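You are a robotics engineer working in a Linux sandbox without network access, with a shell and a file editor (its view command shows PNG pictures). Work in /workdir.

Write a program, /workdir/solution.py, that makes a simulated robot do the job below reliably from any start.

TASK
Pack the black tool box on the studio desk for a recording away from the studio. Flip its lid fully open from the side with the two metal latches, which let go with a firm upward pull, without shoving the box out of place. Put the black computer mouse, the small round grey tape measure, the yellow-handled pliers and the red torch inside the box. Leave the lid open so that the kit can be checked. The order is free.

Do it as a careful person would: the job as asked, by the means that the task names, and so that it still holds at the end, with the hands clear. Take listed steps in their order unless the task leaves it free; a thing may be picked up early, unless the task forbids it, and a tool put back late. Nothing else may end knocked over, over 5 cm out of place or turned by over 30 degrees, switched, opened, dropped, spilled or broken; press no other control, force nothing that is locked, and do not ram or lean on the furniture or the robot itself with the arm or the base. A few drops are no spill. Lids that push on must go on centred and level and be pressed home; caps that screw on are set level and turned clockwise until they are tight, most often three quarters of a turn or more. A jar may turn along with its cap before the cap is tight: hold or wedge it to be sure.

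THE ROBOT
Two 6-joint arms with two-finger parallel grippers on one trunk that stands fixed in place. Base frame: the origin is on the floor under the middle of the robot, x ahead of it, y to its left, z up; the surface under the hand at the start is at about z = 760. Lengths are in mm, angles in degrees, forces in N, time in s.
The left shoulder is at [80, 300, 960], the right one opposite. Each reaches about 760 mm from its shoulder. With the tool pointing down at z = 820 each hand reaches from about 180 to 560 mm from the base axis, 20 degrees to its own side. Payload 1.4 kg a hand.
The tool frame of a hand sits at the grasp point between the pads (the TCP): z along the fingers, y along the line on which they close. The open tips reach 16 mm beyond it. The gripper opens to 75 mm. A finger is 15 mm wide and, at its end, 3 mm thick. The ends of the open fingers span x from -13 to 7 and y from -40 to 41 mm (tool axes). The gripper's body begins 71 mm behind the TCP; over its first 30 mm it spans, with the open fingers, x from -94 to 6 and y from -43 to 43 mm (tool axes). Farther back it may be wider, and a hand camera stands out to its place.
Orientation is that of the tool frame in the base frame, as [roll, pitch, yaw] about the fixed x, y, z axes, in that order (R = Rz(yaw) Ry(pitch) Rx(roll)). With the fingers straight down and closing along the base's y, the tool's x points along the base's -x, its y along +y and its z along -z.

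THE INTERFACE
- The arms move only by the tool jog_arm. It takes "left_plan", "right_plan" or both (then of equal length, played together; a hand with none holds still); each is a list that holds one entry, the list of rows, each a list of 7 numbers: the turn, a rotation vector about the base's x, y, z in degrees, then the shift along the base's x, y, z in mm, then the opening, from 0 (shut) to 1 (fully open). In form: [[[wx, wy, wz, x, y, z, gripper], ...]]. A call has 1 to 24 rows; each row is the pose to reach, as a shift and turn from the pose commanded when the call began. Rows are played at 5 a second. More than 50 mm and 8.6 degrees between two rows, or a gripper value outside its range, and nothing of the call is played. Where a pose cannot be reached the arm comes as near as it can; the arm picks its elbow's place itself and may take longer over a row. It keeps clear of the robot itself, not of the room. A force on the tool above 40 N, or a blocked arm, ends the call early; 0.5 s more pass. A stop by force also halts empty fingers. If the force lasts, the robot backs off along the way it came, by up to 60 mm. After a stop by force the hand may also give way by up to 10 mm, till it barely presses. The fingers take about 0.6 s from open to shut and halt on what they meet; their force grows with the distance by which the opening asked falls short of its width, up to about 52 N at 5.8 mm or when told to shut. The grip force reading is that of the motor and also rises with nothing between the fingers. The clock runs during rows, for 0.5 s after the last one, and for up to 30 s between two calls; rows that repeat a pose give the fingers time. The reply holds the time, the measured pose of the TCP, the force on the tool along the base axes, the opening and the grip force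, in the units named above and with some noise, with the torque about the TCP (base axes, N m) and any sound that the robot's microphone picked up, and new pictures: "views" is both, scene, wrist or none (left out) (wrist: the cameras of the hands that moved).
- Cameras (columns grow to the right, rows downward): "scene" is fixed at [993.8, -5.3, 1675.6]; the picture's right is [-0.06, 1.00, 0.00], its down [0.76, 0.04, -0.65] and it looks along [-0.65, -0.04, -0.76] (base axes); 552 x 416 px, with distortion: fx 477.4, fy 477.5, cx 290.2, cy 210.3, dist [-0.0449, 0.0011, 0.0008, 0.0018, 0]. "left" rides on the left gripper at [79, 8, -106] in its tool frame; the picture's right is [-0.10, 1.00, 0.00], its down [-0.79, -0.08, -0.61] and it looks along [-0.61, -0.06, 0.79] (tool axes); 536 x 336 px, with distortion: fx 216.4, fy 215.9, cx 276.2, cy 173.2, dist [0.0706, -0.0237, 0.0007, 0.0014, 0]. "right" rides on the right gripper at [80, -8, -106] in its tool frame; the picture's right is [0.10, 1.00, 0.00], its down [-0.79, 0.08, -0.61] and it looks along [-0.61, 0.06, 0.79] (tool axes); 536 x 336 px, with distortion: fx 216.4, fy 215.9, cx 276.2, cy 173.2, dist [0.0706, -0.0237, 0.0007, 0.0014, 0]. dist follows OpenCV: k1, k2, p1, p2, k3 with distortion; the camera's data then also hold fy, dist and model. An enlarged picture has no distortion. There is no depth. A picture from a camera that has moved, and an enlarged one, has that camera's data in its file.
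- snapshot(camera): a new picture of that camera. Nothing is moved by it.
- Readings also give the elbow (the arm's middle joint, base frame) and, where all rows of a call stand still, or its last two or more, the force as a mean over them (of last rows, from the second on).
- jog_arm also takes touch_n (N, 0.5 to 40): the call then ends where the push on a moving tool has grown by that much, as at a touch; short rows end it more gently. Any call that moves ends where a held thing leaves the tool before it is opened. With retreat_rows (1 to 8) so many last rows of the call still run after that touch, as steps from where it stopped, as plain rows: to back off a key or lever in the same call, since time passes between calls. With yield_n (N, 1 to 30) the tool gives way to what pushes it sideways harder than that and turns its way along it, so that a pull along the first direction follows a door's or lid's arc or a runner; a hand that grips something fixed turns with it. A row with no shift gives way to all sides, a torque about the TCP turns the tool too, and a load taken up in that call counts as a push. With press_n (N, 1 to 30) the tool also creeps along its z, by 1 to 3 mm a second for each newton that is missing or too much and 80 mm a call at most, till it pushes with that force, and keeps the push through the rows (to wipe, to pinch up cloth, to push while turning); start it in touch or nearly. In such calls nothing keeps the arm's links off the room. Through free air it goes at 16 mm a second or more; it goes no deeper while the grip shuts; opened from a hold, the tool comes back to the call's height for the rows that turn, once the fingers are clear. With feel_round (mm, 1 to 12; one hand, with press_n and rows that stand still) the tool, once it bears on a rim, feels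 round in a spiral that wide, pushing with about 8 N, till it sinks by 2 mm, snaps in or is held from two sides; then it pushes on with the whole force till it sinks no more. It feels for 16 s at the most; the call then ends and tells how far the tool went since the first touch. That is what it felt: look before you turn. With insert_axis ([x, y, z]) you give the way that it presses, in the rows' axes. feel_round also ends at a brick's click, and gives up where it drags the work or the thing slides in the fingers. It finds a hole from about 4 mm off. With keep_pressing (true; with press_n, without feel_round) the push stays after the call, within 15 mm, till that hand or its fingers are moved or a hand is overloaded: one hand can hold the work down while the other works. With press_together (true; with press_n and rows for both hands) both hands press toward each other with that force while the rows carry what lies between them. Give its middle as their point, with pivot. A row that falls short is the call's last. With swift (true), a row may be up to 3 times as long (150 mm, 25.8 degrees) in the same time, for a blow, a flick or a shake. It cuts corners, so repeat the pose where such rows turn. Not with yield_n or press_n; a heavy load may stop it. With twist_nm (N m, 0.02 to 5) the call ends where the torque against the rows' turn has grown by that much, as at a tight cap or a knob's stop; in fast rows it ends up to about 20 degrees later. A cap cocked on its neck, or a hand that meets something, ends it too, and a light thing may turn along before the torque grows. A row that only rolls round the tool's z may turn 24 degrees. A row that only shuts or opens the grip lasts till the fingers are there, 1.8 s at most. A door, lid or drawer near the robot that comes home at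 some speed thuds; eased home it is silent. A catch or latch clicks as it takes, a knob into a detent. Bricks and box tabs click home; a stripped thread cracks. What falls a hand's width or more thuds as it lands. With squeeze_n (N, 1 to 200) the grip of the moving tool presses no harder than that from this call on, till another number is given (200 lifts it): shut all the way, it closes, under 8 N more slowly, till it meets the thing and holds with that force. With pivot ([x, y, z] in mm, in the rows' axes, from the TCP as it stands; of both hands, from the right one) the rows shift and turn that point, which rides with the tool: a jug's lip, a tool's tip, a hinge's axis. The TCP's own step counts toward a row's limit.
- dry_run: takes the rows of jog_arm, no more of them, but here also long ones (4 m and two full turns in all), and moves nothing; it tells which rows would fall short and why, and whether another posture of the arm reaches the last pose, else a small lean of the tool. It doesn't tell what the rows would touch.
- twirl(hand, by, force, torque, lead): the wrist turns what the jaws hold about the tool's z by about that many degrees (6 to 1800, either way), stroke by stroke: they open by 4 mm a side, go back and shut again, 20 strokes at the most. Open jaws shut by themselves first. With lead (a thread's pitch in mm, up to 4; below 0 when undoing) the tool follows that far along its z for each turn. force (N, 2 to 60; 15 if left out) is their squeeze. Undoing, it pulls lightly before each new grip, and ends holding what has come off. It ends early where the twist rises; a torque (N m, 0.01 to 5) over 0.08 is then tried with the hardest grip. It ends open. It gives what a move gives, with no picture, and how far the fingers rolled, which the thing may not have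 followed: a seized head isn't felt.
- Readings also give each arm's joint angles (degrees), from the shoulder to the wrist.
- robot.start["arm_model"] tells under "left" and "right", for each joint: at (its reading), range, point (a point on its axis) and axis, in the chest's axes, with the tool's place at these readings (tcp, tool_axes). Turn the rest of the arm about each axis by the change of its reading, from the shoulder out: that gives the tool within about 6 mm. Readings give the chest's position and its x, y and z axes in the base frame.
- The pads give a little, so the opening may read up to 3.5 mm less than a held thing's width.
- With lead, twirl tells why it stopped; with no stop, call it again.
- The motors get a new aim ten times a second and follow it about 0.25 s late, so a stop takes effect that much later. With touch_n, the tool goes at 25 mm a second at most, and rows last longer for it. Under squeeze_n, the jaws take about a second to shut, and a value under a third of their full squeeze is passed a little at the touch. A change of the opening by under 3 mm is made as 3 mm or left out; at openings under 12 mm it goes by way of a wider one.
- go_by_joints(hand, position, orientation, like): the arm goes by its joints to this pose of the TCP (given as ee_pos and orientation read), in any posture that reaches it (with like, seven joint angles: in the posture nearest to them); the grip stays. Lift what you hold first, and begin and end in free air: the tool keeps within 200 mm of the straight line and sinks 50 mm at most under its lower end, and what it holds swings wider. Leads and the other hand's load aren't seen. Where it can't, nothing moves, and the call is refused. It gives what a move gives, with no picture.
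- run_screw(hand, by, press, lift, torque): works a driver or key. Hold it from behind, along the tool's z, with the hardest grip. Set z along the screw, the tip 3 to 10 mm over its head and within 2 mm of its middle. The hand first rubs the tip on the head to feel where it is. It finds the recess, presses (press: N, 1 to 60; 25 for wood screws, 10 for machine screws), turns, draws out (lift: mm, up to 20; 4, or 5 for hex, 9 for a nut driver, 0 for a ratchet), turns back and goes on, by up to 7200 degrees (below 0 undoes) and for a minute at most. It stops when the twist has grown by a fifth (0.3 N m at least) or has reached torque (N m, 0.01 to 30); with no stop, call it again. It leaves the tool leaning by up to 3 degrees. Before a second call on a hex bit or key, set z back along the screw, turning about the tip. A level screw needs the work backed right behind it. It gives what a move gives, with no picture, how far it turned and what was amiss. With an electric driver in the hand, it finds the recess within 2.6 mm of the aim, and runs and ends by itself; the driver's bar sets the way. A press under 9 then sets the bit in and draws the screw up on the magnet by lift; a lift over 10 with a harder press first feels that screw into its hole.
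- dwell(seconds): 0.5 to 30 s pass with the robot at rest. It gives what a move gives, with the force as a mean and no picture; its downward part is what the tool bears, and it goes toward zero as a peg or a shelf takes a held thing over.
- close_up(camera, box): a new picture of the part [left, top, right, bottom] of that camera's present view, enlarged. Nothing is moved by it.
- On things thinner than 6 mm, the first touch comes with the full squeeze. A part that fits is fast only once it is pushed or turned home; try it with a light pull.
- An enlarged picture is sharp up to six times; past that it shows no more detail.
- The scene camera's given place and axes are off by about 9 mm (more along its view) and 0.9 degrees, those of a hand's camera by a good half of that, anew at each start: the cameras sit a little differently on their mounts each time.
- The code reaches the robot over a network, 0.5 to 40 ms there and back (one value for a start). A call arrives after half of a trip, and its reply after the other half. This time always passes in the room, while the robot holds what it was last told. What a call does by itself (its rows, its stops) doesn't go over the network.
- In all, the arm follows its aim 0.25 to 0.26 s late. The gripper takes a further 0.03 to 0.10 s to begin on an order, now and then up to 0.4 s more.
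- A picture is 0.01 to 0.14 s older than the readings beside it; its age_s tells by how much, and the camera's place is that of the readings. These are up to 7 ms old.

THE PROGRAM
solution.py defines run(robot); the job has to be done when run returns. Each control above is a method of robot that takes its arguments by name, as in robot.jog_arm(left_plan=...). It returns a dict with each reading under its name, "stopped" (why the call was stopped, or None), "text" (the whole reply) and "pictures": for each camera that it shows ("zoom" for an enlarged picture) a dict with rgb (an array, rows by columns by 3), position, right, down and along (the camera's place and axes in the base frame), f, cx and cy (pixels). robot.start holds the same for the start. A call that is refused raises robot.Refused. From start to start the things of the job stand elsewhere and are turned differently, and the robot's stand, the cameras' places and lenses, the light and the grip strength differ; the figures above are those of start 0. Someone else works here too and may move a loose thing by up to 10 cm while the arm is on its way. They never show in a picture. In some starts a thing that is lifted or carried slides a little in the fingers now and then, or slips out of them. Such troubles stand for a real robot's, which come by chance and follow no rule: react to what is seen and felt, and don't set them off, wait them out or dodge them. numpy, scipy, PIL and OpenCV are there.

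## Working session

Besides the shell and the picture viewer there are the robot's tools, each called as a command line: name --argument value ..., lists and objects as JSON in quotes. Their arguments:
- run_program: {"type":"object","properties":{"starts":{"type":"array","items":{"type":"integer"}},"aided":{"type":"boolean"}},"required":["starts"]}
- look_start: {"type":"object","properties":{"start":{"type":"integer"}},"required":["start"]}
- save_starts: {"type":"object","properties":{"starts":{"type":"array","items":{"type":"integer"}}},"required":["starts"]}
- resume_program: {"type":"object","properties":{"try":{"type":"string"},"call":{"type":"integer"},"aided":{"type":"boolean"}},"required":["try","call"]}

Start 0 reads:
t: 0.0
left_ee_pos: [306.9, 300.2, 885.0]
left_orientation: [179.6, 0.4, 179.5]
left_force: [-0.3, 0.5, -0.6]
left_torque: [-0.01, -0.01, 0.01]
left_gripper_width: 75.0
left_grasp_force: 0.1
left_joint angles: [0.3, 7.9, 0.0, 118.2, 53.5, 90.4, -0.2]
left_elbow: [116.1, 300.0, 1222.0]
right_ee_pos: [397.9, -300.4, 884.7]
right_orientation: [179.6, 0.2, -179.9]
right_force: [0.2, -0.3, -0.9]
right_torque: [0.02, -0.02, 0.04]
right_gripper_width: 75.0
right_grasp_force: 0.1
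right_joint angles: [-0.2, 26.7, 0.0, 93.3, 59.7, 89.6, -0.3]
right_elbow: [199.1, -300.1, 1195.9]
chest position: [0.0, 0.0, 960.0]
chest axes: [[1.0, 0.0, 0.0], [0.0, 1.0, 0.0], [0.0, 0.0, 1.0]]
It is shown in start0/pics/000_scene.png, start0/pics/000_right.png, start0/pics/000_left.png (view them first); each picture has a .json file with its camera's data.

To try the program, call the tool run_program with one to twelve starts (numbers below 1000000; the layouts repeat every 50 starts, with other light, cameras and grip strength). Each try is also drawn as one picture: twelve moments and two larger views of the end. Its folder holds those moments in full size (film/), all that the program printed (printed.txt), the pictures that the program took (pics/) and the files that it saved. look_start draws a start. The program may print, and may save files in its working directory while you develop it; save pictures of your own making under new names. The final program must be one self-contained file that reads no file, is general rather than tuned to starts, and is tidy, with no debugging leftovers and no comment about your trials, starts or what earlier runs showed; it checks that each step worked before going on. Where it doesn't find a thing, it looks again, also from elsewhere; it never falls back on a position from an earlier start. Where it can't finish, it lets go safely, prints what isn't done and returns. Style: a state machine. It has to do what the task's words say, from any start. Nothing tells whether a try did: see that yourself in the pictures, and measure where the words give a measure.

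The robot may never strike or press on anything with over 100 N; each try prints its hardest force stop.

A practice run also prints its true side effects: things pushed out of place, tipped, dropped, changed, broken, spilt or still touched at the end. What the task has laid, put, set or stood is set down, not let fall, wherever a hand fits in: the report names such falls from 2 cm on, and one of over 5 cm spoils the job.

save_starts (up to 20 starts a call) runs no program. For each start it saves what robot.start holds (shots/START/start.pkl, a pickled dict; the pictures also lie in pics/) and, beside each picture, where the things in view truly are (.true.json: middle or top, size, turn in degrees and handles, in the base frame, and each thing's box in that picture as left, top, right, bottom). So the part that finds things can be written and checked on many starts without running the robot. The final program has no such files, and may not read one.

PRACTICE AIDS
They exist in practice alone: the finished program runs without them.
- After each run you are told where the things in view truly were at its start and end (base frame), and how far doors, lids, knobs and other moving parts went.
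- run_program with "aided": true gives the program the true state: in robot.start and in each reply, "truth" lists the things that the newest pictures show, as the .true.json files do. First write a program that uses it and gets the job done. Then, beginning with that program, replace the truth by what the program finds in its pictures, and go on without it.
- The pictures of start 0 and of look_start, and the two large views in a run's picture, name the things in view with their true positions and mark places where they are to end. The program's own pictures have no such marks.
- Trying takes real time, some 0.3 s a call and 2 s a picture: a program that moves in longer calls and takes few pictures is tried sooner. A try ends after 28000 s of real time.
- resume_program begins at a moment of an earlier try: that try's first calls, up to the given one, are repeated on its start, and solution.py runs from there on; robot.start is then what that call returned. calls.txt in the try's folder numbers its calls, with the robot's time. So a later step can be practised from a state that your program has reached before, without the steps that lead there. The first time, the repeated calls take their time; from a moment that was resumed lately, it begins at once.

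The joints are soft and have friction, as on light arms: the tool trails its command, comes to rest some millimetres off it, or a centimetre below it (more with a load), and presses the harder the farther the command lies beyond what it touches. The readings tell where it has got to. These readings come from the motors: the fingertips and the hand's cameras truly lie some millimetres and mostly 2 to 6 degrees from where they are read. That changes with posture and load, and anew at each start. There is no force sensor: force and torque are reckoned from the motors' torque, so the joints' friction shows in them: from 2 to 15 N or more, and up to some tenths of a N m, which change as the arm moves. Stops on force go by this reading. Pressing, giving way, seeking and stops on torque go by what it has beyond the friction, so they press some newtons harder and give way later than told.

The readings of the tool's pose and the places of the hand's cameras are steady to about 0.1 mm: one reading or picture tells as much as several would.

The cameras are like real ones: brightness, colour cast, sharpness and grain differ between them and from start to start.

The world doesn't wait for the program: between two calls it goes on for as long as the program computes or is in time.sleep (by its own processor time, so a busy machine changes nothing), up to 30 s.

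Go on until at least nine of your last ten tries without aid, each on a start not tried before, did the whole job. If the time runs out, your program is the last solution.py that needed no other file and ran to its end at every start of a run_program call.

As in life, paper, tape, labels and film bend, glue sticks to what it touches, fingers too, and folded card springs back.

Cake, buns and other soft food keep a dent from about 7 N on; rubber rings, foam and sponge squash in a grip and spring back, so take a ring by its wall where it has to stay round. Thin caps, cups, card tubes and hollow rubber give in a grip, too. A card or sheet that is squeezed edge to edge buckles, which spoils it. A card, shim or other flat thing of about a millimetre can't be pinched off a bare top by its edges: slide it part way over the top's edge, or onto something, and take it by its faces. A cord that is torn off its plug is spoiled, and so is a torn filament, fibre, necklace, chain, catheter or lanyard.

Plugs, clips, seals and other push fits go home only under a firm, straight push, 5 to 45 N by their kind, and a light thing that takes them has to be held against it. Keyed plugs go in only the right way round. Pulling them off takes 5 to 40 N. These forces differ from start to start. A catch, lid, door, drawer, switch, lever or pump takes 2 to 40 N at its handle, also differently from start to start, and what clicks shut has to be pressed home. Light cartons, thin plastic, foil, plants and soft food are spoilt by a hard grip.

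```bash
cd /workdir; ls -laR . | head -50; cat start0/pics/*.json; nproc; free -g; python3 -c "import cv2, scipy, numpy; print(cv2.__version__, scipy.__version__, numpy.__version__)"; pip list 2>/dev/null
```

```text
.:
total 16
drwxr-xr-x  4 agent agent 4096 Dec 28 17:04 .
drwxr-xr-x 22 root  root  4096 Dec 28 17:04 ..
drwxr-xr-x  2 agent agent 4096 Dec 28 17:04 pics
drwxr-xr-x  3 agent agent 4096 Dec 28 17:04 start0

./pics:
total 8
drwxr-xr-x 2 agent agent 4096 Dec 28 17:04 .
drwxr-xr-x 4 agent agent 4096 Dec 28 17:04 ..

./start0:
total 12
drwxr-xr-x 3 agent agent 4096 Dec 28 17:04 .
drwxr-xr-x 4 agent agent 4096 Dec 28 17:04 ..
drwxr-xr-x 2 agent agent 4096 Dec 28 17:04 pics

./start0/pics:
total 904
drwxr-xr-x 2 agent agent   4096 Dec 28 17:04 .
drwxr-xr-x 3 agent agent   4096 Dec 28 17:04 ..
-rw-r--r-- 1 agent agent    273 Jan  1  1970 000_left.json
-rw-r--r-- 1 agent agent 263428 Jan  1  1970 000_left.png
-rw-r--r-- 1 agent agent    273 Jan  1  1970 000_right.json
-rw-r--r-- 1 agent agent 279713 Jan  1  1970 000_right.png
-rw-r--r-- 1 agent agent    272 Jan  1  1970 000_scene.json
-rw-r--r-- 1 agent agent 355937 Jan  1  1970 000_scene.png
{"position": [226.6, 308.2, 991.9], "right": [0.106, 0.9944, 0.0092], "down": [0.7825, -0.0891, 0.6162], "along": [0.6135, -0.0582, -0.7875], "f": 216.4, "cx": 276.2, "cy": 173.2, "fy": 215.9, "dist": [0.0706, -0.0237, 0.0007, 0.0014, 0], "model": "radial", "age_s": 0.032}{"position": [317.9, -308.7, 990.2], "right": [-0.0998, 0.995, 0.0078], "down": [0.7846, 0.0739, 0.6155], "along": [0.6118, 0.0676, -0.7881], "f": 216.4, "cx": 276.2, "cy": 173.2, "fy": 215.9, "dist": [0.0706, -0.0237, 0.0007, 0.0014, 0], "model": "radial", "age_s": 0.037}{"position": [993.8, -5.3, 1675.6], "right": [-0.0584, 0.9983, 0.0], "down": [0.7588, 0.0444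, -0.6498], "along": [-0.6487, -0.038, -0.7601], "f": 477.4, "cx": 290.2, "cy": 210.3, "fy": 477.5, "dist": [-0.0449, 0.0011, 0.0008, 0.0018, 0], "model": "radial", "age_s": 0.108}2
               total        used        free      shared  buff/cache   available
Mem:               3           0           3           0           0           3
Swap:              0           0           0
4.12.0 1.16.1 2.3.5
```

View /workdir/start0/pics/000_scene.png

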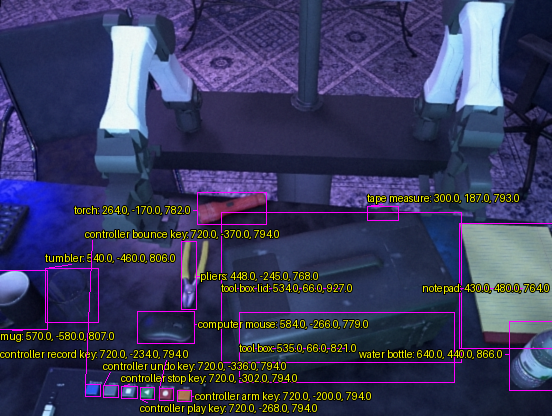

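View /workdir/start0/pics/000_right.png

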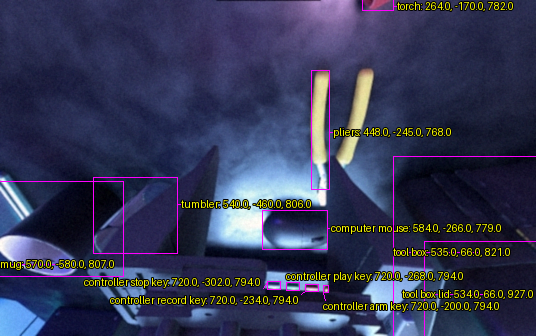

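View /workdir/start0/pics/000_left.png

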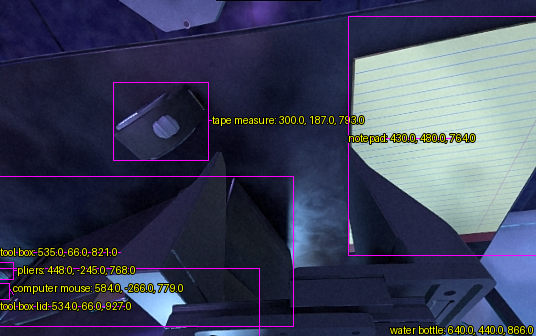

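save_starts --starts '[0,1,2,3,4,5,6,7,8,9,10,11,12,13,14,15,16,17,18,19]'

```text
shots/0: start.pkl, pics/000_scene.true.json, pics/000_right.true.json, pics/000_left.true.json
shots/1: start.pkl, pics/000_scene.true.json, pics/000_right.true.json, pics/000_left.true.json
shots/2: start.pkl, pics/000_scene.true.json, pics/000_right.true.json, pics/000_left.true.json
shots/3: start.pkl, pics/000_scene.true.json, pics/000_right.true.json, pics/000_left.true.json
shots/4: start.pkl, pics/000_scene.true.json, pics/000_right.true.json, pics/000_left.true.json
shots/5: start.pkl, pics/000_scene.true.json, pics/000_right.true.json, pics/000_left.true.json
shots/6: start.pkl, pics/000_scene.true.json, pics/000_right.true.json, pics/000_left.true.json
shots/7: start.pkl, pics/000_scene.true.json, pics/000_right.true.json, pics/000_left.true.json
shots/8: start.pkl, pics/000_scene.true.json, pics/000_right.true.json, pics/000_left.true.json
shots/9: start.pkl, pics/000_scene.true.json, pics/000_right.true.json, pics/000_left.true.json
shots/10: start.pkl, pics/000_scene.true.json, pics/000_right.true.json, pics/000_left.true.json
shots/11: start.pkl, pics/000_scene.true.json, pics/000_right.true.json, pics/000_left.true.json
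shots/12: start.pkl, pics/000_scene.true.json, pics/000_right.true.json, pics/000_left.true.json
shots/13: start.pkl, pics/000_scene.true.json, pics/000_right.true.json, pics/000_left.true.json
shots/14: start.pkl, pics/000_scene.true.json, pics/000_right.true.json, pics/000_left.true.json
shots/15: start.pkl, pics/000_scene.true.json, pics/000_right.true.json, pics/000_left.true.json
shots/16: start.pkl, pics/000_scene.true.json, pics/000_right.true.json, pics/000_left.true.json
shots/17: start.pkl, pics/000_scene.true.json, pics/000_right.true.json, pics/000_left.true.json
shots/18: start.pkl, pics/000_scene.true.json, pics/000_right.true.json, pics/000_left.true.json
shots/19: start.pkl, pics/000_scene.true.json, pics/000_right.true.json, pics/000_left.true.json
```

look_start --start 1

```text
t: 0.0
left_ee_pos: [393.3, 300.1, 892.4]
left_orientation: [179.7, -0.8, 179.5]
left_force: [-0.3, 0.2, 0.4]
left_torque: [0.01, -0.01, 0.02]
left_gripper_width: 75.0
left_grasp_force: 0.1
left_joint angles: [0.2, 26.3, 0.0, 92.3, 62.2, 90.4, -0.3]
left_elbow: [196.9, 300.0, 1196.9]
right_ee_pos: [396.8, -302.9, 884.2]
right_orientation: [-179.7, -0.1, 179.9]
right_force: [-0.2, -0.3, -0.6]
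right_torque: [0.02, -0.01, 0.01]
right_gripper_width: 75.0
right_grasp_force: 0.1
right_joint angles: [-0.3, 26.8, 0.0, 93.3, 59.9, 90.3, -0.2]
right_elbow: [199.0, -301.0, 1196.1]
chest position: [0.1, 0.0, 960.0]
chest axes: [[1.0, 0.0, 0.0], [0.0, 1.0, 0.0], [0.0, 0.0, 1.0]]
pictures: runs/002_start1/pics/000_scene.png, runs/002_start1/pics/000_right.png, runs/002_start1/pics/000_left.png
```

save_starts --starts '[20,21,22,23,24,25,26,27,28,29,30,31,32,33,34,35,36,37,38,39]'

```text
shots/20: start.pkl, pics/000_scene.true.json, pics/000_right.true.json, pics/000_left.true.json
shots/21: start.pkl, pics/000_scene.true.json, pics/000_right.true.json, pics/000_left.true.json
shots/22: start.pkl, pics/000_scene.true.json, pics/000_right.true.json, pics/000_left.true.json
shots/23: start.pkl, pics/000_scene.true.json, pics/000_right.true.json, pics/000_left.true.json
shots/24: start.pkl, pics/000_scene.true.json, pics/000_right.true.json, pics/000_left.true.json
shots/25: start.pkl, pics/000_scene.true.json, pics/000_right.true.json, pics/000_left.true.json
shots/26: start.pkl, pics/000_scene.true.json, pics/000_right.true.json, pics/000_left.true.json
shots/27: start.pkl, pics/000_scene.true.json, pics/000_right.true.json, pics/000_left.true.json
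shots/28: start.pkl, pics/000_scene.true.json, pics/000_right.true.json, pics/000_left.true.json
shots/29: start.pkl, pics/000_scene.true.json, pics/000_right.true.json, pics/000_left.true.json
shots/30: start.pkl, pics/000_scene.true.json, pics/000_right.true.json, pics/000_left.true.json
shots/31: start.pkl, pics/000_scene.true.json, pics/000_right.true.json, pics/000_left.true.json
shots/32: start.pkl, pics/000_scene.true.json, pics/000_right.true.json, pics/000_left.true.json
shots/33: start.pkl, pics/000_scene.true.json, pics/000_right.true.json, pics/000_left.true.json
shots/34: start.pkl, pics/000_scene.true.json, pics/000_right.true.json, pics/000_left.true.json
shots/35: start.pkl, pics/000_scene.true.json, pics/000_right.true.json, pics/000_left.true.json
shots/36: start.pkl, pics/000_scene.true.json, pics/000_right.true.json, pics/000_left.true.json
shots/37: start.pkl, pics/000_scene.true.json, pics/000_right.true.json, pics/000_left.true.json
shots/38: start.pkl, pics/000_scene.true.json, pics/000_right.true.json, pics/000_left.true.json
shots/39: start.pkl, pics/000_scene.true.json, pics/000_right.true.json, pics/000_left.true.json
```

save_starts --starts '[40,41,42,43,44,45,46,47,48,49]'

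```text
shots/40: start.pkl, pics/000_scene.true.json, pics/000_right.true.json, pics/000_left.true.json
shots/41: start.pkl, pics/000_scene.true.json, pics/000_right.true.json, pics/000_left.true.json
shots/42: start.pkl, pics/000_scene.true.json, pics/000_right.true.json, pics/000_left.true.json
shots/43: start.pkl, pics/000_scene.true.json, pics/000_right.true.json, pics/000_left.true.json
shots/44: start.pkl, pics/000_scene.true.json, pics/000_right.true.json, pics/000_left.true.json
shots/45: start.pkl, pics/000_scene.true.json, pics/000_right.true.json, pics/000_left.true.json
shots/46: start.pkl, pics/000_scene.true.json, pics/000_right.true.json, pics/000_left.true.json
shots/47: start.pkl, pics/000_scene.true.json, pics/000_right.true.json, pics/000_left.true.json
shots/48: start.pkl, pics/000_scene.true.json, pics/000_right.true.json, pics/000_left.true.json
shots/49: start.pkl, pics/000_scene.true.json, pics/000_right.true.json, pics/000_left.true.json
```

```bash
cd /workdir; ls shots/0 shots/0/pics; cat shots/0/pics/*.true.json; python3 -c "
import pickle
d=pickle.load(open('shots/0/start.pkl','rb'))
for k,v in d.items():
    if k=='pictures':
        for c,p in v.items():
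            print(c,{a:(b if a!='rgb' else b.shape) for a,b in p.items()})
    else: print(k,':',v)
"
```

```text
shots/0:
pics
start.pkl

shots/0/pics:
000_left.json
000_left.png
000_left.true.json
000_right.json
000_right.png
000_right.true.json
000_scene.json
000_scene.png
000_scene.true.json
{"time_s": 0.0, "things": [{"name": "tool box lid", "centre": [534.0, 66.0, 927.0], "handles": [[432.0, 36.0, 890.0]], "moves": "turns", "axis": [-0.28, 0.96, 0.0], "pivot": [637.0, 96.0, 884.0], "now": -0.0, "shut_open": [0.0, 105.0], "box": [-7, 268, 259, 348]}, {"name": "computer mouse", "centre": [584.0, -266.0, 779.0], "size": [63.0, 112.0, 38.0], "yaw": -1.0, "tilt": 0, "foot_top_z": [760.0, 798.0], "box": [-7, 283, 9, 299]}, {"name": "tool box", "centre": [535.0, 66.0, 821.0], "size": [400.0, 208.0, 123.0], "yaw": -74.0, "tilt": 0, "foot_top_z": [760.0, 883.0], "box": [-8, 176, 293, 326]}, {"name": "tape measure", "centre": [300.0, 187.0, 793.0], "size": [72.0, 32.0, 67.0], "yaw": 109.0, "tilt": 1, "foot_top_z": [760.0, 827.0], "box": [113, 82, 208, 160]}, {"name": "pliers", "centre": [448.0, -245.0, 768.0], "size": [173.0, 40.0, 16.0], "yaw": 3.0, "tilt": 1, "foot_top_z": [758.0, 777.0], "handles": [[408.0, -239.0, 767.0]], "box": [-7, 262, 13, 279]}, {"name": "torch", "centre": [264.0, -170.0, 782.0], "size": [167.0, 44.0, 44.0], "yaw": -65.0, "tilt": 0, "foot_top_z": [760.0, 804.0], "handles": [[254.0, -149.0, 778.0]]}, {"name": "tumbler", "centre": [540.0, -460.0, 806.0], "size": [80.0, 78.0, 92.0], "yaw": -90.0, "tilt": 0, "foot_top_z": [760.0, 852.0]}, {"name": "notepad", "centre": [430.0, 480.0, 764.0], "size": [210.0, 297.0, 8.0], "yaw": -90.0, "tilt": 0, "foot_top_z": [760.0, 768.0], "box": [348, 16, 563, 255]}, {"name": "mug", "centre": [570.0, -580.0, 807.0], "size":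 [116.0, 78.0, 95.0], "yaw": -30.0, "tilt": 0, "foot_top_z": [760.0, 855.0], "handles": [[616.0, -607.0, 815.0]]}, {"name": "controller stop key", "centre": [720.0, -302.0, 794.0], "handles": [[720.0, -302.0, 798.0]], "moves": "slides", "axis": [0.0, 0.0, -1.0], "now": -0.0, "shut_open": [0.0, 3.0]}, {"name": "controller play key", "centre": [720.0, -268.0, 794.0], "handles": [[720.0, -268.0, 798.0]], "moves": "slides", "axis": [0.0, 0.0, -1.0], "now": -0.0, "shut_open": [0.0, 3.0]}, {"name": "controller undo key", "centre": [720.0, -336.0, 794.0], "handles": [[720.0, -336.0, 798.0]], "moves": "slides", "axis": [0.0, 0.0, -1.0], "now": -0.0, "shut_open": [0.0, 3.0]}, {"name": "controller record key", "centre": [720.0, -234.0, 794.0], "handles": [[720.0, -234.0, 798.0]], "moves": "slides", "axis": [0.0, 0.0, -1.0], "now": -0.0, "shut_open": [0.0, 3.0]}, {"name": "controller bounce key", "centre": [720.0, -370.0, 794.0], "handles": [[720.0, -370.0, 798.0]], "moves": "slides", "axis": [0.0, 0.0, -1.0], "now": -0.0, "shut_open": [0.0, 3.0]}, {"name": "controller arm key", "centre": [720.0, -200.0, 794.0], "handles": [[720.0, -200.0, 798.0]], "moves": "slides", "axis": [0.0, 0.0, -1.0], "now": -0.0, "shut_open": [0.0, 3.0]}, {"name": "water bottle", "centre": [640.0, 440.0, 866.0], "size": [64.0, 64.0, 213.0], "yaw": -90.0, "tilt": 0, "foot_top_z": [760.0, 973.0], "box": [433, 336, 451, 350]}]}{"time_s": 0.0, "things": [{"name": "tool box lid", "centre": [534.0, 66.0, 927.0], "handles": [[432.0, 36.0, 890.0]], "moves": "turns", "axis": [-0.28, 0.96, 0.0], "pivot": [637.0, 96.0, 884.0], "now": -0.0, "shut_open": [0.0, 105.0], "box": [424, 241, 563, 349]}, {"name": "computer mouse", "centre": [584.0, -266.0, 779.0], "size": [63.0, 112.0, 38.0], "yaw": -1.0, "tilt": 0, "foot_top_z":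 [760.0, 798.0], "box": [262, 210, 327, 249]}, {"name": "tool box", "centre": [535.0, 66.0, 821.0], "size": [400.0, 208.0, 123.0], "yaw": -74.0, "tilt": 0, "foot_top_z": [760.0, 883.0], "box": [393, 156, 563, 349]}, {"name": "tape measure", "centre": [300.0, 187.0, 793.0], "size": [72.0, 32.0, 67.0], "yaw": 109.0, "tilt": 1, "foot_top_z": [760.0, 827.0]}, {"name": "pliers", "centre": [448.0, -245.0, 768.0], "size": [173.0, 40.0, 16.0], "yaw": 3.0, "tilt": 1, "foot_top_z": [758.0, 777.0], "handles": [[408.0, -239.0, 767.0]], "box": [311, 70, 329, 189]}, {"name": "torch", "centre": [264.0, -170.0, 782.0], "size": [167.0, 44.0, 44.0], "yaw": -65.0, "tilt": 0, "foot_top_z": [760.0, 804.0], "handles": [[254.0, -149.0, 778.0]], "box": [362, -1, 393, 10]}, {"name": "tumbler", "centre": [540.0, -460.0, 806.0], "size": [80.0, 78.0, 92.0], "yaw": -90.0, "tilt": 0, "foot_top_z": [760.0, 852.0], "box": [93, 177, 177, 253]}, {"name": "notepad", "centre": [430.0, 480.0, 764.0], "size": [210.0, 297.0, 8.0], "yaw": -90.0, "tilt": 0, "foot_top_z": [760.0, 768.0]}, {"name": "mug", "centre": [570.0, -580.0, 807.0], "size": [116.0, 78.0, 95.0], "yaw": -30.0, "tilt": 0, "foot_top_z": [760.0, 855.0], "handles": [[616.0, -607.0, 815.0]], "box": [-4, 181, 123, 276]}, {"name": "controller stop key", "centre": [720.0, -302.0, 794.0], "handles": [[720.0, -302.0, 798.0]], "moves": "slides", "axis": [0.0, 0.0, -1.0], "now": -0.0, "shut_open": [0.0, 3.0], "box": [267, 281, 280, 289]}, {"name": "controller play key", "centre": [720.0, -268.0, 794.0], "handles": [[720.0, -268.0, 798.0]], "moves": "slides", "axis": [0.0, 0.0, -1.0], "now": -0.0, "shut_open": [0.0, 3.0], "box": [286, 282, 299, 290]}, {"name": "controller undo key", "centre": [720.0, -336.0, 794.0], "handles": [[720.0, -336.0, 798.0]], "moves":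 "slides", "axis": [0.0, 0.0, -1.0], "now": -0.0, "shut_open": [0.0, 3.0]}, {"name": "controller record key", "centre": [720.0, -234.0, 794.0], "handles": [[720.0, -234.0, 798.0]], "moves": "slides", "axis": [0.0, 0.0, -1.0], "now": -0.0, "shut_open": [0.0, 3.0], "box": [305, 284, 318, 291]}, {"name": "controller bounce key", "centre": [720.0, -370.0, 794.0], "handles": [[720.0, -370.0, 798.0]], "moves": "slides", "axis": [0.0, 0.0, -1.0], "now": -0.0, "shut_open": [0.0, 3.0]}, {"name": "controller arm key", "centre": [720.0, -200.0, 794.0], "handles": [[720.0, -200.0, 798.0]], "moves": "slides", "axis": [0.0, 0.0, -1.0], "now": -0.0, "shut_open": [0.0, 3.0], "box": [323, 285, 328, 292]}, {"name": "water bottle", "centre": [640.0, 440.0, 866.0], "size": [64.0, 64.0, 213.0], "yaw": -90.0, "tilt": 0, "foot_top_z": [760.0, 973.0]}]}{"time_s": 0.0, "things": [{"name": "tool box lid", "centre": [534.0, 66.0, 927.0], "handles": [[432.0, 36.0, 890.0]], "moves": "turns", "axis": [-0.28, 0.96, 0.0], "pivot": [637.0, 96.0, 884.0], "now": -0.0, "shut_open": [0.0, 105.0], "box": [221, 212, 461, 362]}, {"name": "computer mouse", "centre": [584.0, -266.0, 779.0], "size": [63.0, 112.0, 38.0], "yaw": -1.0, "tilt": 0, "foot_top_z": [760.0, 798.0], "box": [137, 311, 194, 343]}, {"name": "tool box", "centre": [535.0, 66.0, 821.0], "size": [400.0, 208.0, 123.0], "yaw": -74.0, "tilt": 0, "foot_top_z": [760.0, 883.0], "box": [239, 312, 454, 382]}, {"name": "tape measure", "centre": [300.0, 187.0, 793.0], "size": [72.0, 32.0, 67.0], "yaw": 109.0, "tilt": 1, "foot_top_z": [760.0, 827.0], "box": [367, 206, 398, 220]}, {"name": "pliers", "centre": [448.0, -245.0, 768.0], "size": [173.0, 40.0, 16.0], "yaw": 3.0, "tilt": 1, "foot_top_z": [758.0, 777.0], "handles": [[408.0, -239.0, 767.0]], "box": [181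, 241, 196, 309]}, {"name": "torch", "centre": [264.0, -170.0, 782.0], "size": [167.0, 44.0, 44.0], "yaw": -65.0, "tilt": 0, "foot_top_z": [760.0, 804.0], "handles": [[254.0, -149.0, 778.0]], "box": [197, 192, 266, 224]}, {"name": "tumbler", "centre": [540.0, -460.0, 806.0], "size": [80.0, 78.0, 92.0], "yaw": -90.0, "tilt": 0, "foot_top_z": [760.0, 852.0], "box": [45, 268, 98, 322]}, {"name": "notepad", "centre": [430.0, 480.0, 764.0], "size": [210.0, 297.0, 8.0], "yaw": -90.0, "tilt": 0, "foot_top_z": [760.0, 768.0], "box": [459, 223, 585, 348]}, {"name": "mug", "centre": [570.0, -580.0, 807.0], "size": [116.0, 78.0, 95.0], "yaw": -30.0, "tilt": 0, "foot_top_z": [760.0, 855.0], "handles": [[616.0, -607.0, 815.0]], "box": [-3, 270, 47, 329]}, {"name": "controller stop key", "centre": [720.0, -302.0, 794.0], "handles": [[720.0, -302.0, 798.0]], "moves": "slides", "axis": [0.0, 0.0, -1.0], "now": -0.0, "shut_open": [0.0, 3.0], "box": [121, 386, 137, 398]}, {"name": "controller play key", "centre": [720.0, -268.0, 794.0], "handles": [[720.0, -268.0, 798.0]], "moves": "slides", "axis": [0.0, 0.0, -1.0], "now": -0.0, "shut_open": [0.0, 3.0], "box": [140, 387, 154, 399]}, {"name": "controller undo key", "centre": [720.0, -336.0, 794.0], "handles": [[720.0, -336.0, 798.0]], "moves": "slides", "axis": [0.0, 0.0, -1.0], "now": -0.0, "shut_open": [0.0, 3.0], "box": [103, 385, 118, 397]}, {"name": "controller record key", "centre": [720.0, -234.0, 794.0], "handles": [[720.0, -234.0, 798.0]], "moves": "slides", "axis": [0.0, 0.0, -1.0], "now": -0.0, "shut_open": [0.0, 3.0], "box": [159, 388, 173, 400]}, {"name": "controller bounce key", "centre": [720.0, -370.0, 794.0], "handles": [[720.0, -370.0, 798.0]], "moves": "slides", "axis": [0.0, 0.0, -1.0], "now": -0.0, "shut_open": [0.0,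 3.0], "box": [85, 384, 100, 396]}, {"name": "controller arm key", "centre": [720.0, -200.0, 794.0], "handles": [[720.0, -200.0, 798.0]], "moves": "slides", "axis": [0.0, 0.0, -1.0], "now": -0.0, "shut_open": [0.0, 3.0], "box": [177, 390, 191, 401]}, {"name": "water bottle", "centre": [640.0, 440.0, 866.0], "size": [64.0, 64.0, 213.0], "yaw": -90.0, "tilt": 0, "foot_top_z": [760.0, 973.0], "box": [509, 321, 581, 390]}]}stopped : None
text : t: 0.0
left_ee_pos: [306.9, 300.2, 885.0]
left_orientation: [179.6, 0.4, 179.5]
left_force: [-0.3, 0.5, -0.6]
left_torque: [-0.01, -0.01, 0.01]
left_gripper_width: 75.0
left_grasp_force: 0.1
left_joint angles: [0.3, 7.9, 0.0, 118.2, 53.5, 90.4, -0.2]
left_elbow: [116.1, 300.0, 1222.0]
right_ee_pos: [397.9, -300.4, 884.7]
right_orientation: [179.6, 0.2, -179.9]
right_force: [0.2, -0.3, -0.9]
right_torque: [0.02, -0.02, 0.04]
right_gripper_width: 75.0
right_grasp_force: 0.1
right_joint angles: [-0.2, 26.7, 0.0, 93.3, 59.7, 89.6, -0.3]
right_elbow: [199.1, -300.1, 1195.9]
chest position: [0.0, 0.0, 960.0]
chest axes: [[1.0, 0.0, 0.0], [0.0, 1.0, 0.0], [0.0, 0.0, 1.0]]
t : 0.0
left_ee_pos : [306.9, 300.2, 885.0]
left_orientation : [179.6, 0.4, 179.5]
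left_force : [-0.3, 0.5, -0.6]
left_torque : [-0.01, -0.01, 0.01]
left_gripper_width : 75.0
left_grasp_force : 0.1
left_joint angles : [0.3, 7.9, 0.0, 118.2, 53.5, 90.4, -0.2]
left_elbow : [116.1, 300.0, 1222.0]
right_ee_pos : [397.9, -300.4, 884.7]
right_orientation : [179.6, 0.2, -179.9]
right_force : [0.2, -0.3, -0.9]
right_torque : [0.02, -0.02, 0.04]
right_gripper_width : 75.0
right_grasp_force : 0.1
right_joint angles : [-0.2, 26.7, 0.0, 93.3, 59.7, 89.6, -0.3]
right_elbow : [199.1, -300.1, 1195.9]
chest position : [0.0, 0.0, 960.0]
chest axes : [[1.0, 0.0, 0.0], [0.0, 1.0, 0.0], [0.0, 0.0, 1.0]]
scene {'position': array([ 993.8,   -5.3, 1675.6]), 'right': array([-0.0584,  0.9983,  0.    ]), 'down': array([ 0.7588,  0.0444, -0.6498]), 'along': array([-0.6487, -0.038 , -0.7601]), 'f': 477.4, 'cx': 290.2, 'cy': 210.3, 'fy': 477.5, 'dist': array([-0.0449,  0.0011,  0.0008,  0.0018,  0.    ]), 'model': 'radial', 'age_s': 0.108, 'rgb': (416, 552, 3)}
right {'position': array([ 317.9, -308.7,  990.2]), 'right': array([-0.0998,  0.995 ,  0.0078]), 'down': array([0.7846, 0.0739, 0.6155]), 'along': array([ 0.6118,  0.0676, -0.7881]), 'f': 216.4, 'cx': 276.2, 'cy': 173.2, 'fy': 215.9, 'dist': array([ 0.0706, -0.0237,  0.0007,  0.0014,  0.    ]), 'model': 'radial', 'age_s': 0.037, 'rgb': (336, 536, 3)}
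left {'position': array([226.6, 308.2, 991.9]), 'right': array([0.106 , 0.9944, 0.0092]), 'down': array([ 0.7825, -0.0891,  0.6162]), 'along': array([ 0.6135, -0.0582, -0.7875]), 'f': 216.4, 'cx': 276.2, 'cy': 173.2, 'fy': 215.9, 'dist': array([ 0.0706, -0.0237,  0.0007,  0.0014,  0.    ]), 'model': 'radial', 'age_s': 0.032, 'rgb': (336, 536, 3)}
arm_model : {'left': {'at': [0.29, 7.86, 0.0, 118.25, 53.51, 90.42, -0.18], 'range': [[-148.0, 173.0], [-88.0, 118.0], [0.0, 0.0], [2.0, 175.0], [-88.0, 88.0], [2.0, 178.0], [-118.0, 118.0]], 'point': [[60.0, 300.0, -40.9], [80.0, 299.9, 0.0], [80.0, 299.9, 0.0], [116.1, 299.7, 261.5], [349.4, 298.5, 165.6], [389.4, 298.3, 91.9], [350.1, 298.8, 56.3]], 'axis': [[0.0, 0.0, -1.0], [0.0051, 1.0, 0.0], [0.0, 0.0, 0.0], [0.0051, 1.0, 0.0], [0.0051, 1.0, 0.0], [1.0, -0.0051, 0.0066], [-0.0067, -0.0073, 1.0]], 'slides': [False, False, False, False, False, False, False], 'tcp': [307.0, 300.1, -75.0], 'tool_axes': [[-0.9999, 0.0083, -0.0066], [0.0083, 0.9999, 0.0074], [0.0067, 0.0073, -1.0]]}, 'right': {'at': [-0.2, 26.73, 0.0, 93.29, 59.74, 89.6, -0.33], 'range': [[-148.0, 173.0], [-88.0, 118.0], [0.0, 0.0], [2.0, 175.0], [-88.0, 88.0], [2.0, 178.0], [-118.0, 118.0]], 'point': [[60.0, -300.0, -40.9], [80.0, -300.0, 0.0], [80.0, -300.0, 0.0], [198.7, -300.5, 235.8], [440.9, -301.3, 165.2], [480.7, -301.5, 91.3], [441.4, -301.1, 55.9]], 'axis': [[0.0, 0.0, 1.0], [0.0035, 1.0, 0.0], [0.0, 0.0, 0.0], [0.0035, 1.0, 0.0], [0.0035, 1.0, 0.0], [-1.0, 0.0035, -0.0043], [0.0043, 0.007, -1.0]], 'slides': [False, False, False, False, False, False, False], 'tcp': [397.9, -300.3, -75.3], 'tool_axes': [[-1.0, -0.0022, -0.0043], [-0.0023, 1.0, 0.007], [0.0043, 0.007, -1.0]]}}
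```

```bash
cd /workdir; mkdir -p dev view; cat > dev/common.py <<'E'
import json,pickle,glob,numpy as np,cv2
def load(s):
    d=pickle.load(open(f'/workdir/shots/{s}/start.pkl','rb'))
    T={t['name']:t for t in json.load(open(f'/workdir/shots/{s}/pics/000_scene.true.json'))['things']}
    return d,T
E
cd dev; python3 -c "
from common import *
for s in range(50):
    d,T=load(s)
    o=f'{s:2d} '
    for n in ['tool box','computer mouse','tape measure','pliers','torch']:
        t=T.get(n)
        o+= ('%s %4d %4d %3d y%4d | '%(n[:5],*t['centre'],t['yaw'])) if t else 'none | '
    l=T['tool box lid']
    print(o,l['handles'],l['pivot'],d['left_ee_pos'],d['right_ee_pos'])
for s in range(50):
    d,T=load(s)
    print(s,[(n,t['centre'],t.get('size')) for n,t in T.items() if n not in ['tool box lid','tool box','computer mouse','tape measure','pliers','torch'] and 'key' not in n], T['controller arm key']['centre'],d['chest position']) if s<6 else 0
for n in ['tool box','computer mouse','tape measure','pliers','torch']:
    print(n,set(tuple(load(s)[1][n]['size']) for s in range(50)))
"
python3 -c "
from common import *
for k in range(0,50,9):
    ims=[load(s)[0]['pictures']['scene']['rgb'] for s in range(k,min(k+9,50))]
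    while len(ims)<9: ims.append(ims[0]*0)
    ims=[cv2.putText(i.copy(),str(k+j),(5,25),0,0.9,(255,255,0),2) for j,i in enumerate(ims)]
    M=np.vstack([np.hstack(ims[i*3:i*3+3]) for i in range(3)])
    cv2.imwrite(f'../view/m{k}.png',M[:,:,::-1])
"
```

```text
 0 tool   535   66 821 y -74 | compu  584 -266 779 y  -1 | tape   300  187 793 y 109 | plier  448 -245 768 y   3 | torch  264 -170 782 y -65 |  [[432.0, 36.0, 890.0]] [637.0, 96.0, 884.0] [306.9, 300.2, 885.0] [397.9, -300.4, 884.7]
 1 tool   560   10 821 y -90 | compu  595 -352 779 y 137 | tape   307  227 793 y -88 | plier  407 -267 768 y  20 | torch  342  -70 782 y 150 |  [[453.0, 10.0, 890.0]] [666.0, 10.0, 884.0] [393.3, 300.1, 892.4] [396.8, -302.9, 884.2]
 2 tool   507  162 821 y -91 | compu  485 -286 779 y  62 | tape   346  154 793 y 102 | plier  356 -344 768 y-103 | torch  273 -120 782 y 125 |  [[400.0, 163.0, 890.0]] [613.0, 161.0, 884.0] [307.5, 300.0, 884.9] [396.4, -300.3, 884.5]
 3 tool   498  205 821 y  92 | compu  556 -205 779 y  80 | tape   310  192 793 y-117 | plier  376 -199 768 y  67 | torch  285   21 782 y  63 |  [[605.0, 208.0, 890.0]] [392.0, 202.0, 884.0] [299.4, 246.2, 885.4] [398.0, -301.2, 884.7]
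 4 tool   446   45 821 y -93 | compu  438 -287 779 y -99 | tape   261   66 793 y -42 | plier  421 -385 768 y -14 | torch  260 -228 782 y  77 |  [[339.0, 51.0, 890.0]] [552.0, 39.0, 884.0] [377.9, 405.9, 888.6] [397.9, -300.6, 884.6]
 5 tool   487  219 821 y  88 | compu  579 -248 779 y-128 | tape   286  130 793 y -61 | plier  282 -255 768 y -64 | torch  274  -14 782 y 115 |  [[594.0, 216.0, 890.0]] [381.0, 222.0, 884.0] [293.1, 377.7, 885.4] [398.1, -303.1, 884.4]
 6 tool   485  133 821 y -91 | compu  505 -239 779 y 122 | tape   287  217 793 y 144 | plier  284 -346 768 y -44 | torch  294   13 782 y  49 |  [[378.0, 135.0, 890.0]] [591.0, 131.0, 884.0] [378.3, 409.5, 886.1] [397.9, -300.3, 884.1]
 7 tool   574   -3 821 y  89 | compu  576 -388 779 y -54 | tape   341  234 793 y-109 | plier  399 -444 768 y -61 | torch  325    7 782 y-124 |  [[681.0, -5.0, 890.0]] [468.0, -1.0, 884.0] [397.4, 297.0, 885.9] [398.2, -301.3, 884.4]
 8 tool   526   21 821 y -92 | compu  485 -330 779 y -68 | tape   336  158 793 y 164 | plier  298 -352 768 y 124 | torch  341 -127 782 y -74 |  [[419.0, 25.0, 890.0]] [632.0, 17.0, 884.0] [397.9, 300.8, 884.7] [398.0, -298.6, 884.1]
 9 tool   571  130 821 y -85 | compu  500 -226 779 y -19 | tape   376  196 793 y -94 | plier  382 -295 768 y  96 | torch  301  -91 782 y -38 |  [[464.0, 120.0, 890.0]] [677.0, 140.0, 884.0] [305.6, 302.2, 884.4] [397.3, -299.4, 884.1]
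10 tool   643   82 821 y  99 | compu  558 -233 779 y-156 | tape   379  162 793 y  20 | plier  342 -336 768 y -80 | torch  408   29 782 y -87 |  [[749.0, 98.0, 890.0]] [538.0, 66.0, 884.0] [398.1, 297.5, 885.7] [398.0, -301.5, 884.5]
11 tool   450   67 821 y-101 | compu  401 -332 779 y -37 | tape   256  208 793 y -54 | plier  237 -345 768 y  29 | torch  385 -195 782 y 179 |  [[345.0, 87.0, 890.0]] [554.0, 47.0, 884.0] [375.7, 408.8, 887.5] [398.2, -300.0, 884.0]
12 tool   521   64 821 y -78 | compu  457 -335 779 y 149 | tape   242   65 793 y-143 | plier  296 -244 768 y  -6 | torch  242 -141 782 y  19 |  [[416.0, 41.0, 890.0]] [625.0, 86.0, 884.0] [377.3, 408.4, 884.7] [397.9, -301.2, 885.8]
13 tool   596   89 821 y  84 | compu  627 -266 779 y-162 | tape   316  160 793 y  97 | plier  448 -325 768 y 170 | torch  352 -190 782 y -74 |  [[702.0, 77.0, 890.0]] [491.0, 100.0, 884.0] [397.2, 297.7, 887.0] [396.5, -300.8, 884.4]
14 tool   582   35 821 y -92 | compu  635 -372 779 y-149 | tape   349  113 793 y-108 | plier  484 -302 768 y  80 | torch  339 -149 782 y-113 |  [[475.0, 39.0, 890.0]] [688.0, 31.0, 884.0] [398.9, 299.8, 885.7] [398.3, -301.7, 884.4]
15 tool   550  112 821 y  82 | compu  526 -243 779 y  44 | tape   339  140 793 y -33 | plier  336 -309 768 y  32 | torch  276  -26 782 y 100 |  [[656.0, 97.0, 890.0]] [445.0, 127.0, 884.0] [306.6, 299.6, 885.2] [399.0, -300.7, 884.4]
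16 tool   522   53 821 y -93 | compu  575 -288 779 y-112 | tape   283   50 793 y  47 | plier  321 -333 768 y 122 | torch  298 -154 782 y-164 |  [[415.0, 58.0, 890.0]] [628.0, 48.0, 884.0] [306.8, 298.2, 884.6] [396.5, -302.4, 884.3]
17 tool   596  125 821 y -85 | compu  498 -177 779 y -96 | tape   419  252 793 y-157 | plier  371 -319 768 y-153 | torch  334   49 782 y -34 |  [[489.0, 116.0, 890.0]] [702.0, 134.0, 884.0] [306.9, 299.0, 885.1] [396.8, -299.8, 884.7]
18 tool   511   96 821 y -81 | compu  561 -298 779 y -81 | tape   334  165 793 y  83 | plier  341 -224 768 y 148 | torch  318   -5 782 y 106 |  [[405.0, 80.0, 890.0]] [616.0, 112.0, 884.0] [378.2, 406.7, 885.5] [397.9, -300.5, 884.3]
19 tool   532   90 821 y  79 | compu  493 -207 779 y-112 | tape   294  130 793 y 146 | plier  318 -342 768 y-142 | torch  266 -181 782 y  49 |  [[637.0, 70.0, 890.0]] [428.0, 110.0, 884.0] [306.4, 300.0, 885.0] [398.0, -298.6, 884.3]
20 tool   598  170 821 y  88 | compu  658 -110 779 y-123 | tape   435  231 793 y-111 | plier  454 -237 768 y-141 | torch  396  -13 782 y -87 |  [[705.0, 166.0, 890.0]] [492.0, 174.0, 884.0] [397.6, 303.2, 885.2] [396.2, -300.9, 884.2]
21 tool   630   37 821 y  88 | compu  509 -301 779 y-119 | tape   296   39 793 y -74 | plier  269 -377 768 y 119 | torch  291  -67 782 y  24 |  [[737.0, 34.0, 890.0]] [524.0, 40.0, 884.0] [397.7, 300.7, 886.3] [397.1, -299.8, 884.5]
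22 tool   560  -16 821 y-179 | compu  543 -310 779 y -28 | tape   375  254 793 y  89 | plier  396 -360 768 y  45 | torch  306 -151 782 y  82 |  [[557.0, 91.0, 890.0]] [563.0, -122.0, 884.0] [397.3, 297.6, 885.4] [397.2, -298.3, 884.6]
23 tool   555  164 821 y  87 | compu  645 -273 779 y 152 | tape   356  277 793 y  52 | plier  416 -280 768 y  29 | torch  332   35 782 y 131 |  [[662.0, 158.0, 890.0]] [449.0, 170.0, 884.0] [306.2, 299.9, 884.8] [396.5, -301.8, 884.3]
24 tool   599  129 821 y  90 | compu  496 -308 779 y -27 | tape   369  179 793 y -61 | plier  327 -303 768 y 124 | torch  331 -132 782 y -16 |  [[706.0, 130.0, 890.0]] [493.0, 128.0, 884.0] [396.8, 302.6, 884.8] [396.4, -302.7, 884.1]
25 tool   519   65 821 y -95 | compu  463 -347 779 y-165 | tape   215   -1 793 y-151 | plier  216 -258 768 y  88 | torch  273 -244 782 y -90 |  [[412.0, 75.0, 890.0]] [625.0, 55.0, 884.0] [302.2, 300.0, 888.2] [398.1, -299.8, 885.4]
26 tool   488  196 821 y -81 | compu  488 -227 779 y 139 | tape   246  149 793 y-116 | plier  322 -258 768 y -41 | torch  214  -26 782 y -73 |  [[382.0, 179.0, 890.0]] [593.0, 213.0, 884.0] [237.2, 463.1, 1034.3] [397.6, -303.1, 884.2]
27 tool   553  143 821 y-103 | compu  595 -170 779 y 158 | tape   331  243 793 y 162 | plier  294 -191 768 y   1 | torch  317   77 782 y 134 |  [[449.0, 166.0, 890.0]] [656.0, 120.0, 884.0] [305.7, 300.3, 884.4] [396.0, -299.9, 884.3]
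28 tool   648   78 821 y  80 | compu  609 -297 779 y -41 | tape   381  262 793 y -21 | plier  337 -227 768 y -84 | torch  358  -26 782 y 144 |  [[753.0, 60.0, 890.0]] [544.0, 96.0, 884.0] [397.4, 297.0, 884.9] [398.0, -300.8, 884.6]
29 tool   564   72 821 y -92 | compu  510 -220 779 y -32 | tape   277  236 793 y  28 | plier  304 -311 768 y  70 | torch  297  -41 782 y 102 |  [[457.0, 75.0, 890.0]] [670.0, 69.0, 884.0] [308.1, 299.9, 885.4] [396.3, -300.8, 884.3]
30 tool   532   49 821 y   3 | compu  488 -275 779 y   7 | tape   336  212 793 y-163 | plier  342 -322 768 y -77 | torch  260   15 782 y  76 |  [[537.0, -58.0, 890.0]] [527.0, 155.0, 884.0] [398.2, 300.0, 885.3] [397.7, -300.6, 884.2]
31 tool   537  126 821 y -90 | compu  574 -259 779 y-111 | tape   307  246 793 y 127 | plier  360 -218 768 y  16 | torch  365  -34 782 y -82 |  [[430.0, 126.0, 890.0]] [643.0, 126.0, 884.0] [306.7, 299.4, 884.6] [394.9, -298.1, 884.3]
32 tool   559   54 821 y  89 | compu  463 -303 779 y 115 | tape   342  257 793 y -29 | plier  272 -299 768 y 155 | torch  321    3 782 y  32 |  [[666.0, 52.0, 890.0]] [453.0, 56.0, 884.0] [307.0, 298.1, 884.6] [396.6, -300.8, 884.3]
33 tool   501  179 821 y  97 | compu  574 -139 779 y  64 | tape   282  283 793 y -22 | plier  300 -241 768 y 161 | torch  288   29 782 y -87 |  [[607.0, 192.0, 890.0]] [396.0, 166.0, 884.0] [240.8, 464.4, 1035.1] [396.7, -300.1, 884.1]
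34 tool   546  180 821 y  94 | compu  499 -287 779 y  32 | tape   355  128 793 y -44 | plier  477 -147 768 y   2 | torch  313  -81 782 y 106 |  [[653.0, 188.0, 890.0]] [440.0, 172.0, 884.0] [308.1, 300.0, 885.2] [394.0, -302.2, 884.7]
35 tool   630   76 821 y -87 | compu  553 -197 779 y  98 | tape   447  184 793 y  38 | plier  286 -306 768 y 147 | torch  290   42 782 y  50 |  [[523.0, 70.0, 890.0]] [736.0, 82.0, 884.0] [397.3, 297.7, 886.3] [398.1, -300.0, 884.6]
36 tool   575   55 821 y -90 | compu  506 -283 779 y  89 | tape   265   79 793 y  82 | plier  381 -399 768 y -83 | torch  335  -86 782 y 162 |  [[468.0, 55.0, 890.0]] [681.0, 55.0, 884.0] [306.3, 300.4, 885.3] [397.9, -300.6, 884.8]
37 tool   540  105 821 y 115 | compu  549 -267 779 y-143 | tape   295  137 793 y -91 | plier  351 -281 768 y  21 | torch  281    1 782 y -87 |  [[637.0, 151.0, 890.0]] [444.0, 60.0, 884.0] [379.0, 406.4, 885.6] [397.7, -297.2, 884.6]
38 tool   547  138 821 y  89 | compu  546 -276 779 y -21 | tape   382  187 793 y 111 | plier  366 -267 768 y -29 | torch  343   46 782 y 134 |  [[654.0, 137.0, 890.0]] [441.0, 139.0, 884.0] [306.3, 299.9, 884.6] [396.7, -300.6, 884.1]
39 tool   630   84 821 y  87 | compu  532 -290 779 y  33 | tape   359  272 793 y -84 | plier  297 -259 768 y 142 | torch  266  -14 782 y -99 |  [[737.0, 78.0, 890.0]] [524.0, 90.0, 884.0] [397.9, 300.6, 885.8] [397.4, -300.7, 884.4]
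40 tool   510   60 821 y -90 | compu  570 -240 779 y  -1 | tape   335  205 793 y -14 | plier  389 -395 768 y  54 | torch  323  -24 782 y  70 |  [[403.0, 60.0, 890.0]] [616.0, 60.0, 884.0] [306.0, 300.3, 885.3] [398.9, -302.3, 884.2]
41 tool   558  133 821 y 120 | compu  596 -339 779 y   5 | tape   283  256 793 y 105 | plier  354 -269 768 y-124 | torch  284  -30 782 y -69 |  [[651.0, 186.0, 890.0]] [466.0, 80.0, 884.0] [301.9, 245.8, 884.6] [397.6, -300.9, 884.2]
42 tool   560  172 821 y  82 | compu  614 -150 779 y 169 | tape   309  221 793 y -71 | plier  410 -324 768 y-174 | torch  324  -47 782 y-107 |  [[666.0, 158.0, 890.0]] [455.0, 186.0, 884.0] [308.1, 299.1, 884.1] [396.8, -303.0, 884.2]
43 tool   460  110 821 y -90 | compu  487 -183 779 y -62 | tape   303  278 793 y  23 | plier  287 -318 768 y -41 | torch  258   11 782 y -88 |  [[353.0, 110.0, 890.0]] [566.0, 110.0, 884.0] [378.2, 406.0, 885.0] [397.6, -297.5, 884.3]
44 tool   480   91 821 y  -3 | compu  445 -259 779 y 128 | tape   224   30 793 y  10 | plier  280 -401 768 y  61 | torch  244 -170 782 y  37 |  [[474.0, -16.0, 890.0]] [486.0, 197.0, 884.0] [397.8, 300.5, 888.6] [393.6, -298.7, 884.4]
45 tool   510   60 821 y -90 | compu  462 -270 779 y   6 | tape   366  248 793 y  75 | plier  341 -299 768 y -54 | torch  337  -53 782 y -92 |  [[403.0, 60.0, 890.0]] [616.0, 60.0, 884.0] [305.8, 300.3, 886.4] [398.5, -299.6, 884.7]
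46 tool   530  210 821 y 103 | compu  474 -207 779 y 118 | tape   332  231 793 y  45 | plier  297 -142 768 y  -7 | torch  357  -52 782 y  -1 |  [[634.0, 234.0, 890.0]] [427.0, 186.0, 884.0] [299.4, 243.7, 885.2] [397.7, -299.0, 884.1]
47 tool   510   60 821 y -90 | compu  484 -203 779 y-112 | tape   305  169 793 y -85 | plier  349 -349 768 y  18 | torch  343  -29 782 y -74 |  [[403.0, 60.0, 890.0]] [616.0, 60.0, 884.0] [305.4, 302.3, 887.8] [397.0, -302.3, 884.3]
48 tool   556  101 821 y  65 | compu  558 -265 779 y  29 | tape   275   40 793 y-124 | plier  441 -319 768 y -84 | torch  284 -173 782 y-116 |  [[653.0, 56.0, 890.0]] [460.0, 146.0, 884.0] [394.1, 299.3, 890.3] [396.7, -300.1, 884.2]
49 tool   569   96 821 y  97 | compu  457 -254 779 y-165 | tape   297  174 793 y  91 | plier  310 -361 768 y-107 | torch  292  -29 782 y -81 |  [[675.0, 109.0, 890.0]] [464.0, 83.0, 884.0] [307.1, 301.9, 884.4] [399.0, -301.1, 883.8]
0 [('tumbler', [540.0, -460.0, 806.0], [80.0, 78.0, 92.0]), ('notepad', [430.0, 480.0, 764.0], [210.0, 297.0, 8.0]), ('mug', [570.0, -580.0, 807.0], [116.0, 78.0, 95.0]), ('water bottle', [640.0, 440.0, 866.0], [64.0, 64.0, 213.0])] [720.0, -200.0, 794.0] [0.0, 0.0, 960.0]
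1 [('notepad', [480.0, 430.0, 764.0], [210.0, 297.0, 8.0]), ('tumbler', [590.0, -510.0, 806.0], [80.0, 78.0, 92.0]), ('water bottle', [690.0, 390.0, 866.0], [64.0, 64.0, 213.0]), ('lid', [690.0, 390.0, 970.0], [32.0, 32.0, 13.0]), ('mug', [620.0, -630.0, 807.0], [116.0, 78.0, 95.0])] [770.0, -250.0, 794.0] [0.1, 0.0, 960.0]
2 [('tumbler', [540.0, -460.0, 806.0], [80.0, 78.0, 92.0]), ('notepad', [430.0, 480.0, 764.0], [210.0, 297.0, 8.0]), ('mug', [570.0, -580.0, 807.0], [116.0, 78.0, 95.0]), ('water bottle', [640.0, 440.0, 866.0], [64.0, 64.0, 213.0])] [720.0, -200.0, 794.0] [0.1, -0.1, 959.8]
3 [('tumbler', [540.0, -360.0, 806.0], [80.0, 78.0, 92.0]), ('mug', [570.0, -480.0, 807.0], [116.0, 78.0, 95.0]), ('notepad', [430.0, 580.0, 764.0], [210.0, 297.0, 8.0]), ('transport controller', [760.0, -220.0, 775.0], [300.0, 160.0, 30.0])] [720.0, -100.0, 794.0] [-0.1, 0.0, 960.0]
4 [('notepad', [380.0, 430.0, 764.0], [210.0, 297.0, 8.0]), ('water bottle', [590.0, 390.0, 866.0], [64.0, 64.0, 213.0]), ('lid', [590.0, 390.0, 970.0], [32.0, 32.0, 13.0]), ('tumbler', [490.0, -510.0, 806.0], [80.0, 78.0, 92.0])] [670.0, -250.0, 794.0] [-0.0, 0.0, 960.0]Traceback (most recent call last):
  File "<string>", line 13, in <module>
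    print(s,[(n,t['centre'],t.get('size')) for n,t in T.items() if n not in ['tool box lid','tool box','computer mouse','tape measure','pliers','torch'] and 'key' not in n], T['controller arm key']['centre'],d['chest position']) if s<6 else 0
                                                                                                                                                                              ~^^^^^^^^^^^^^^^^^^^^^^
KeyError: 'controller arm key'
```

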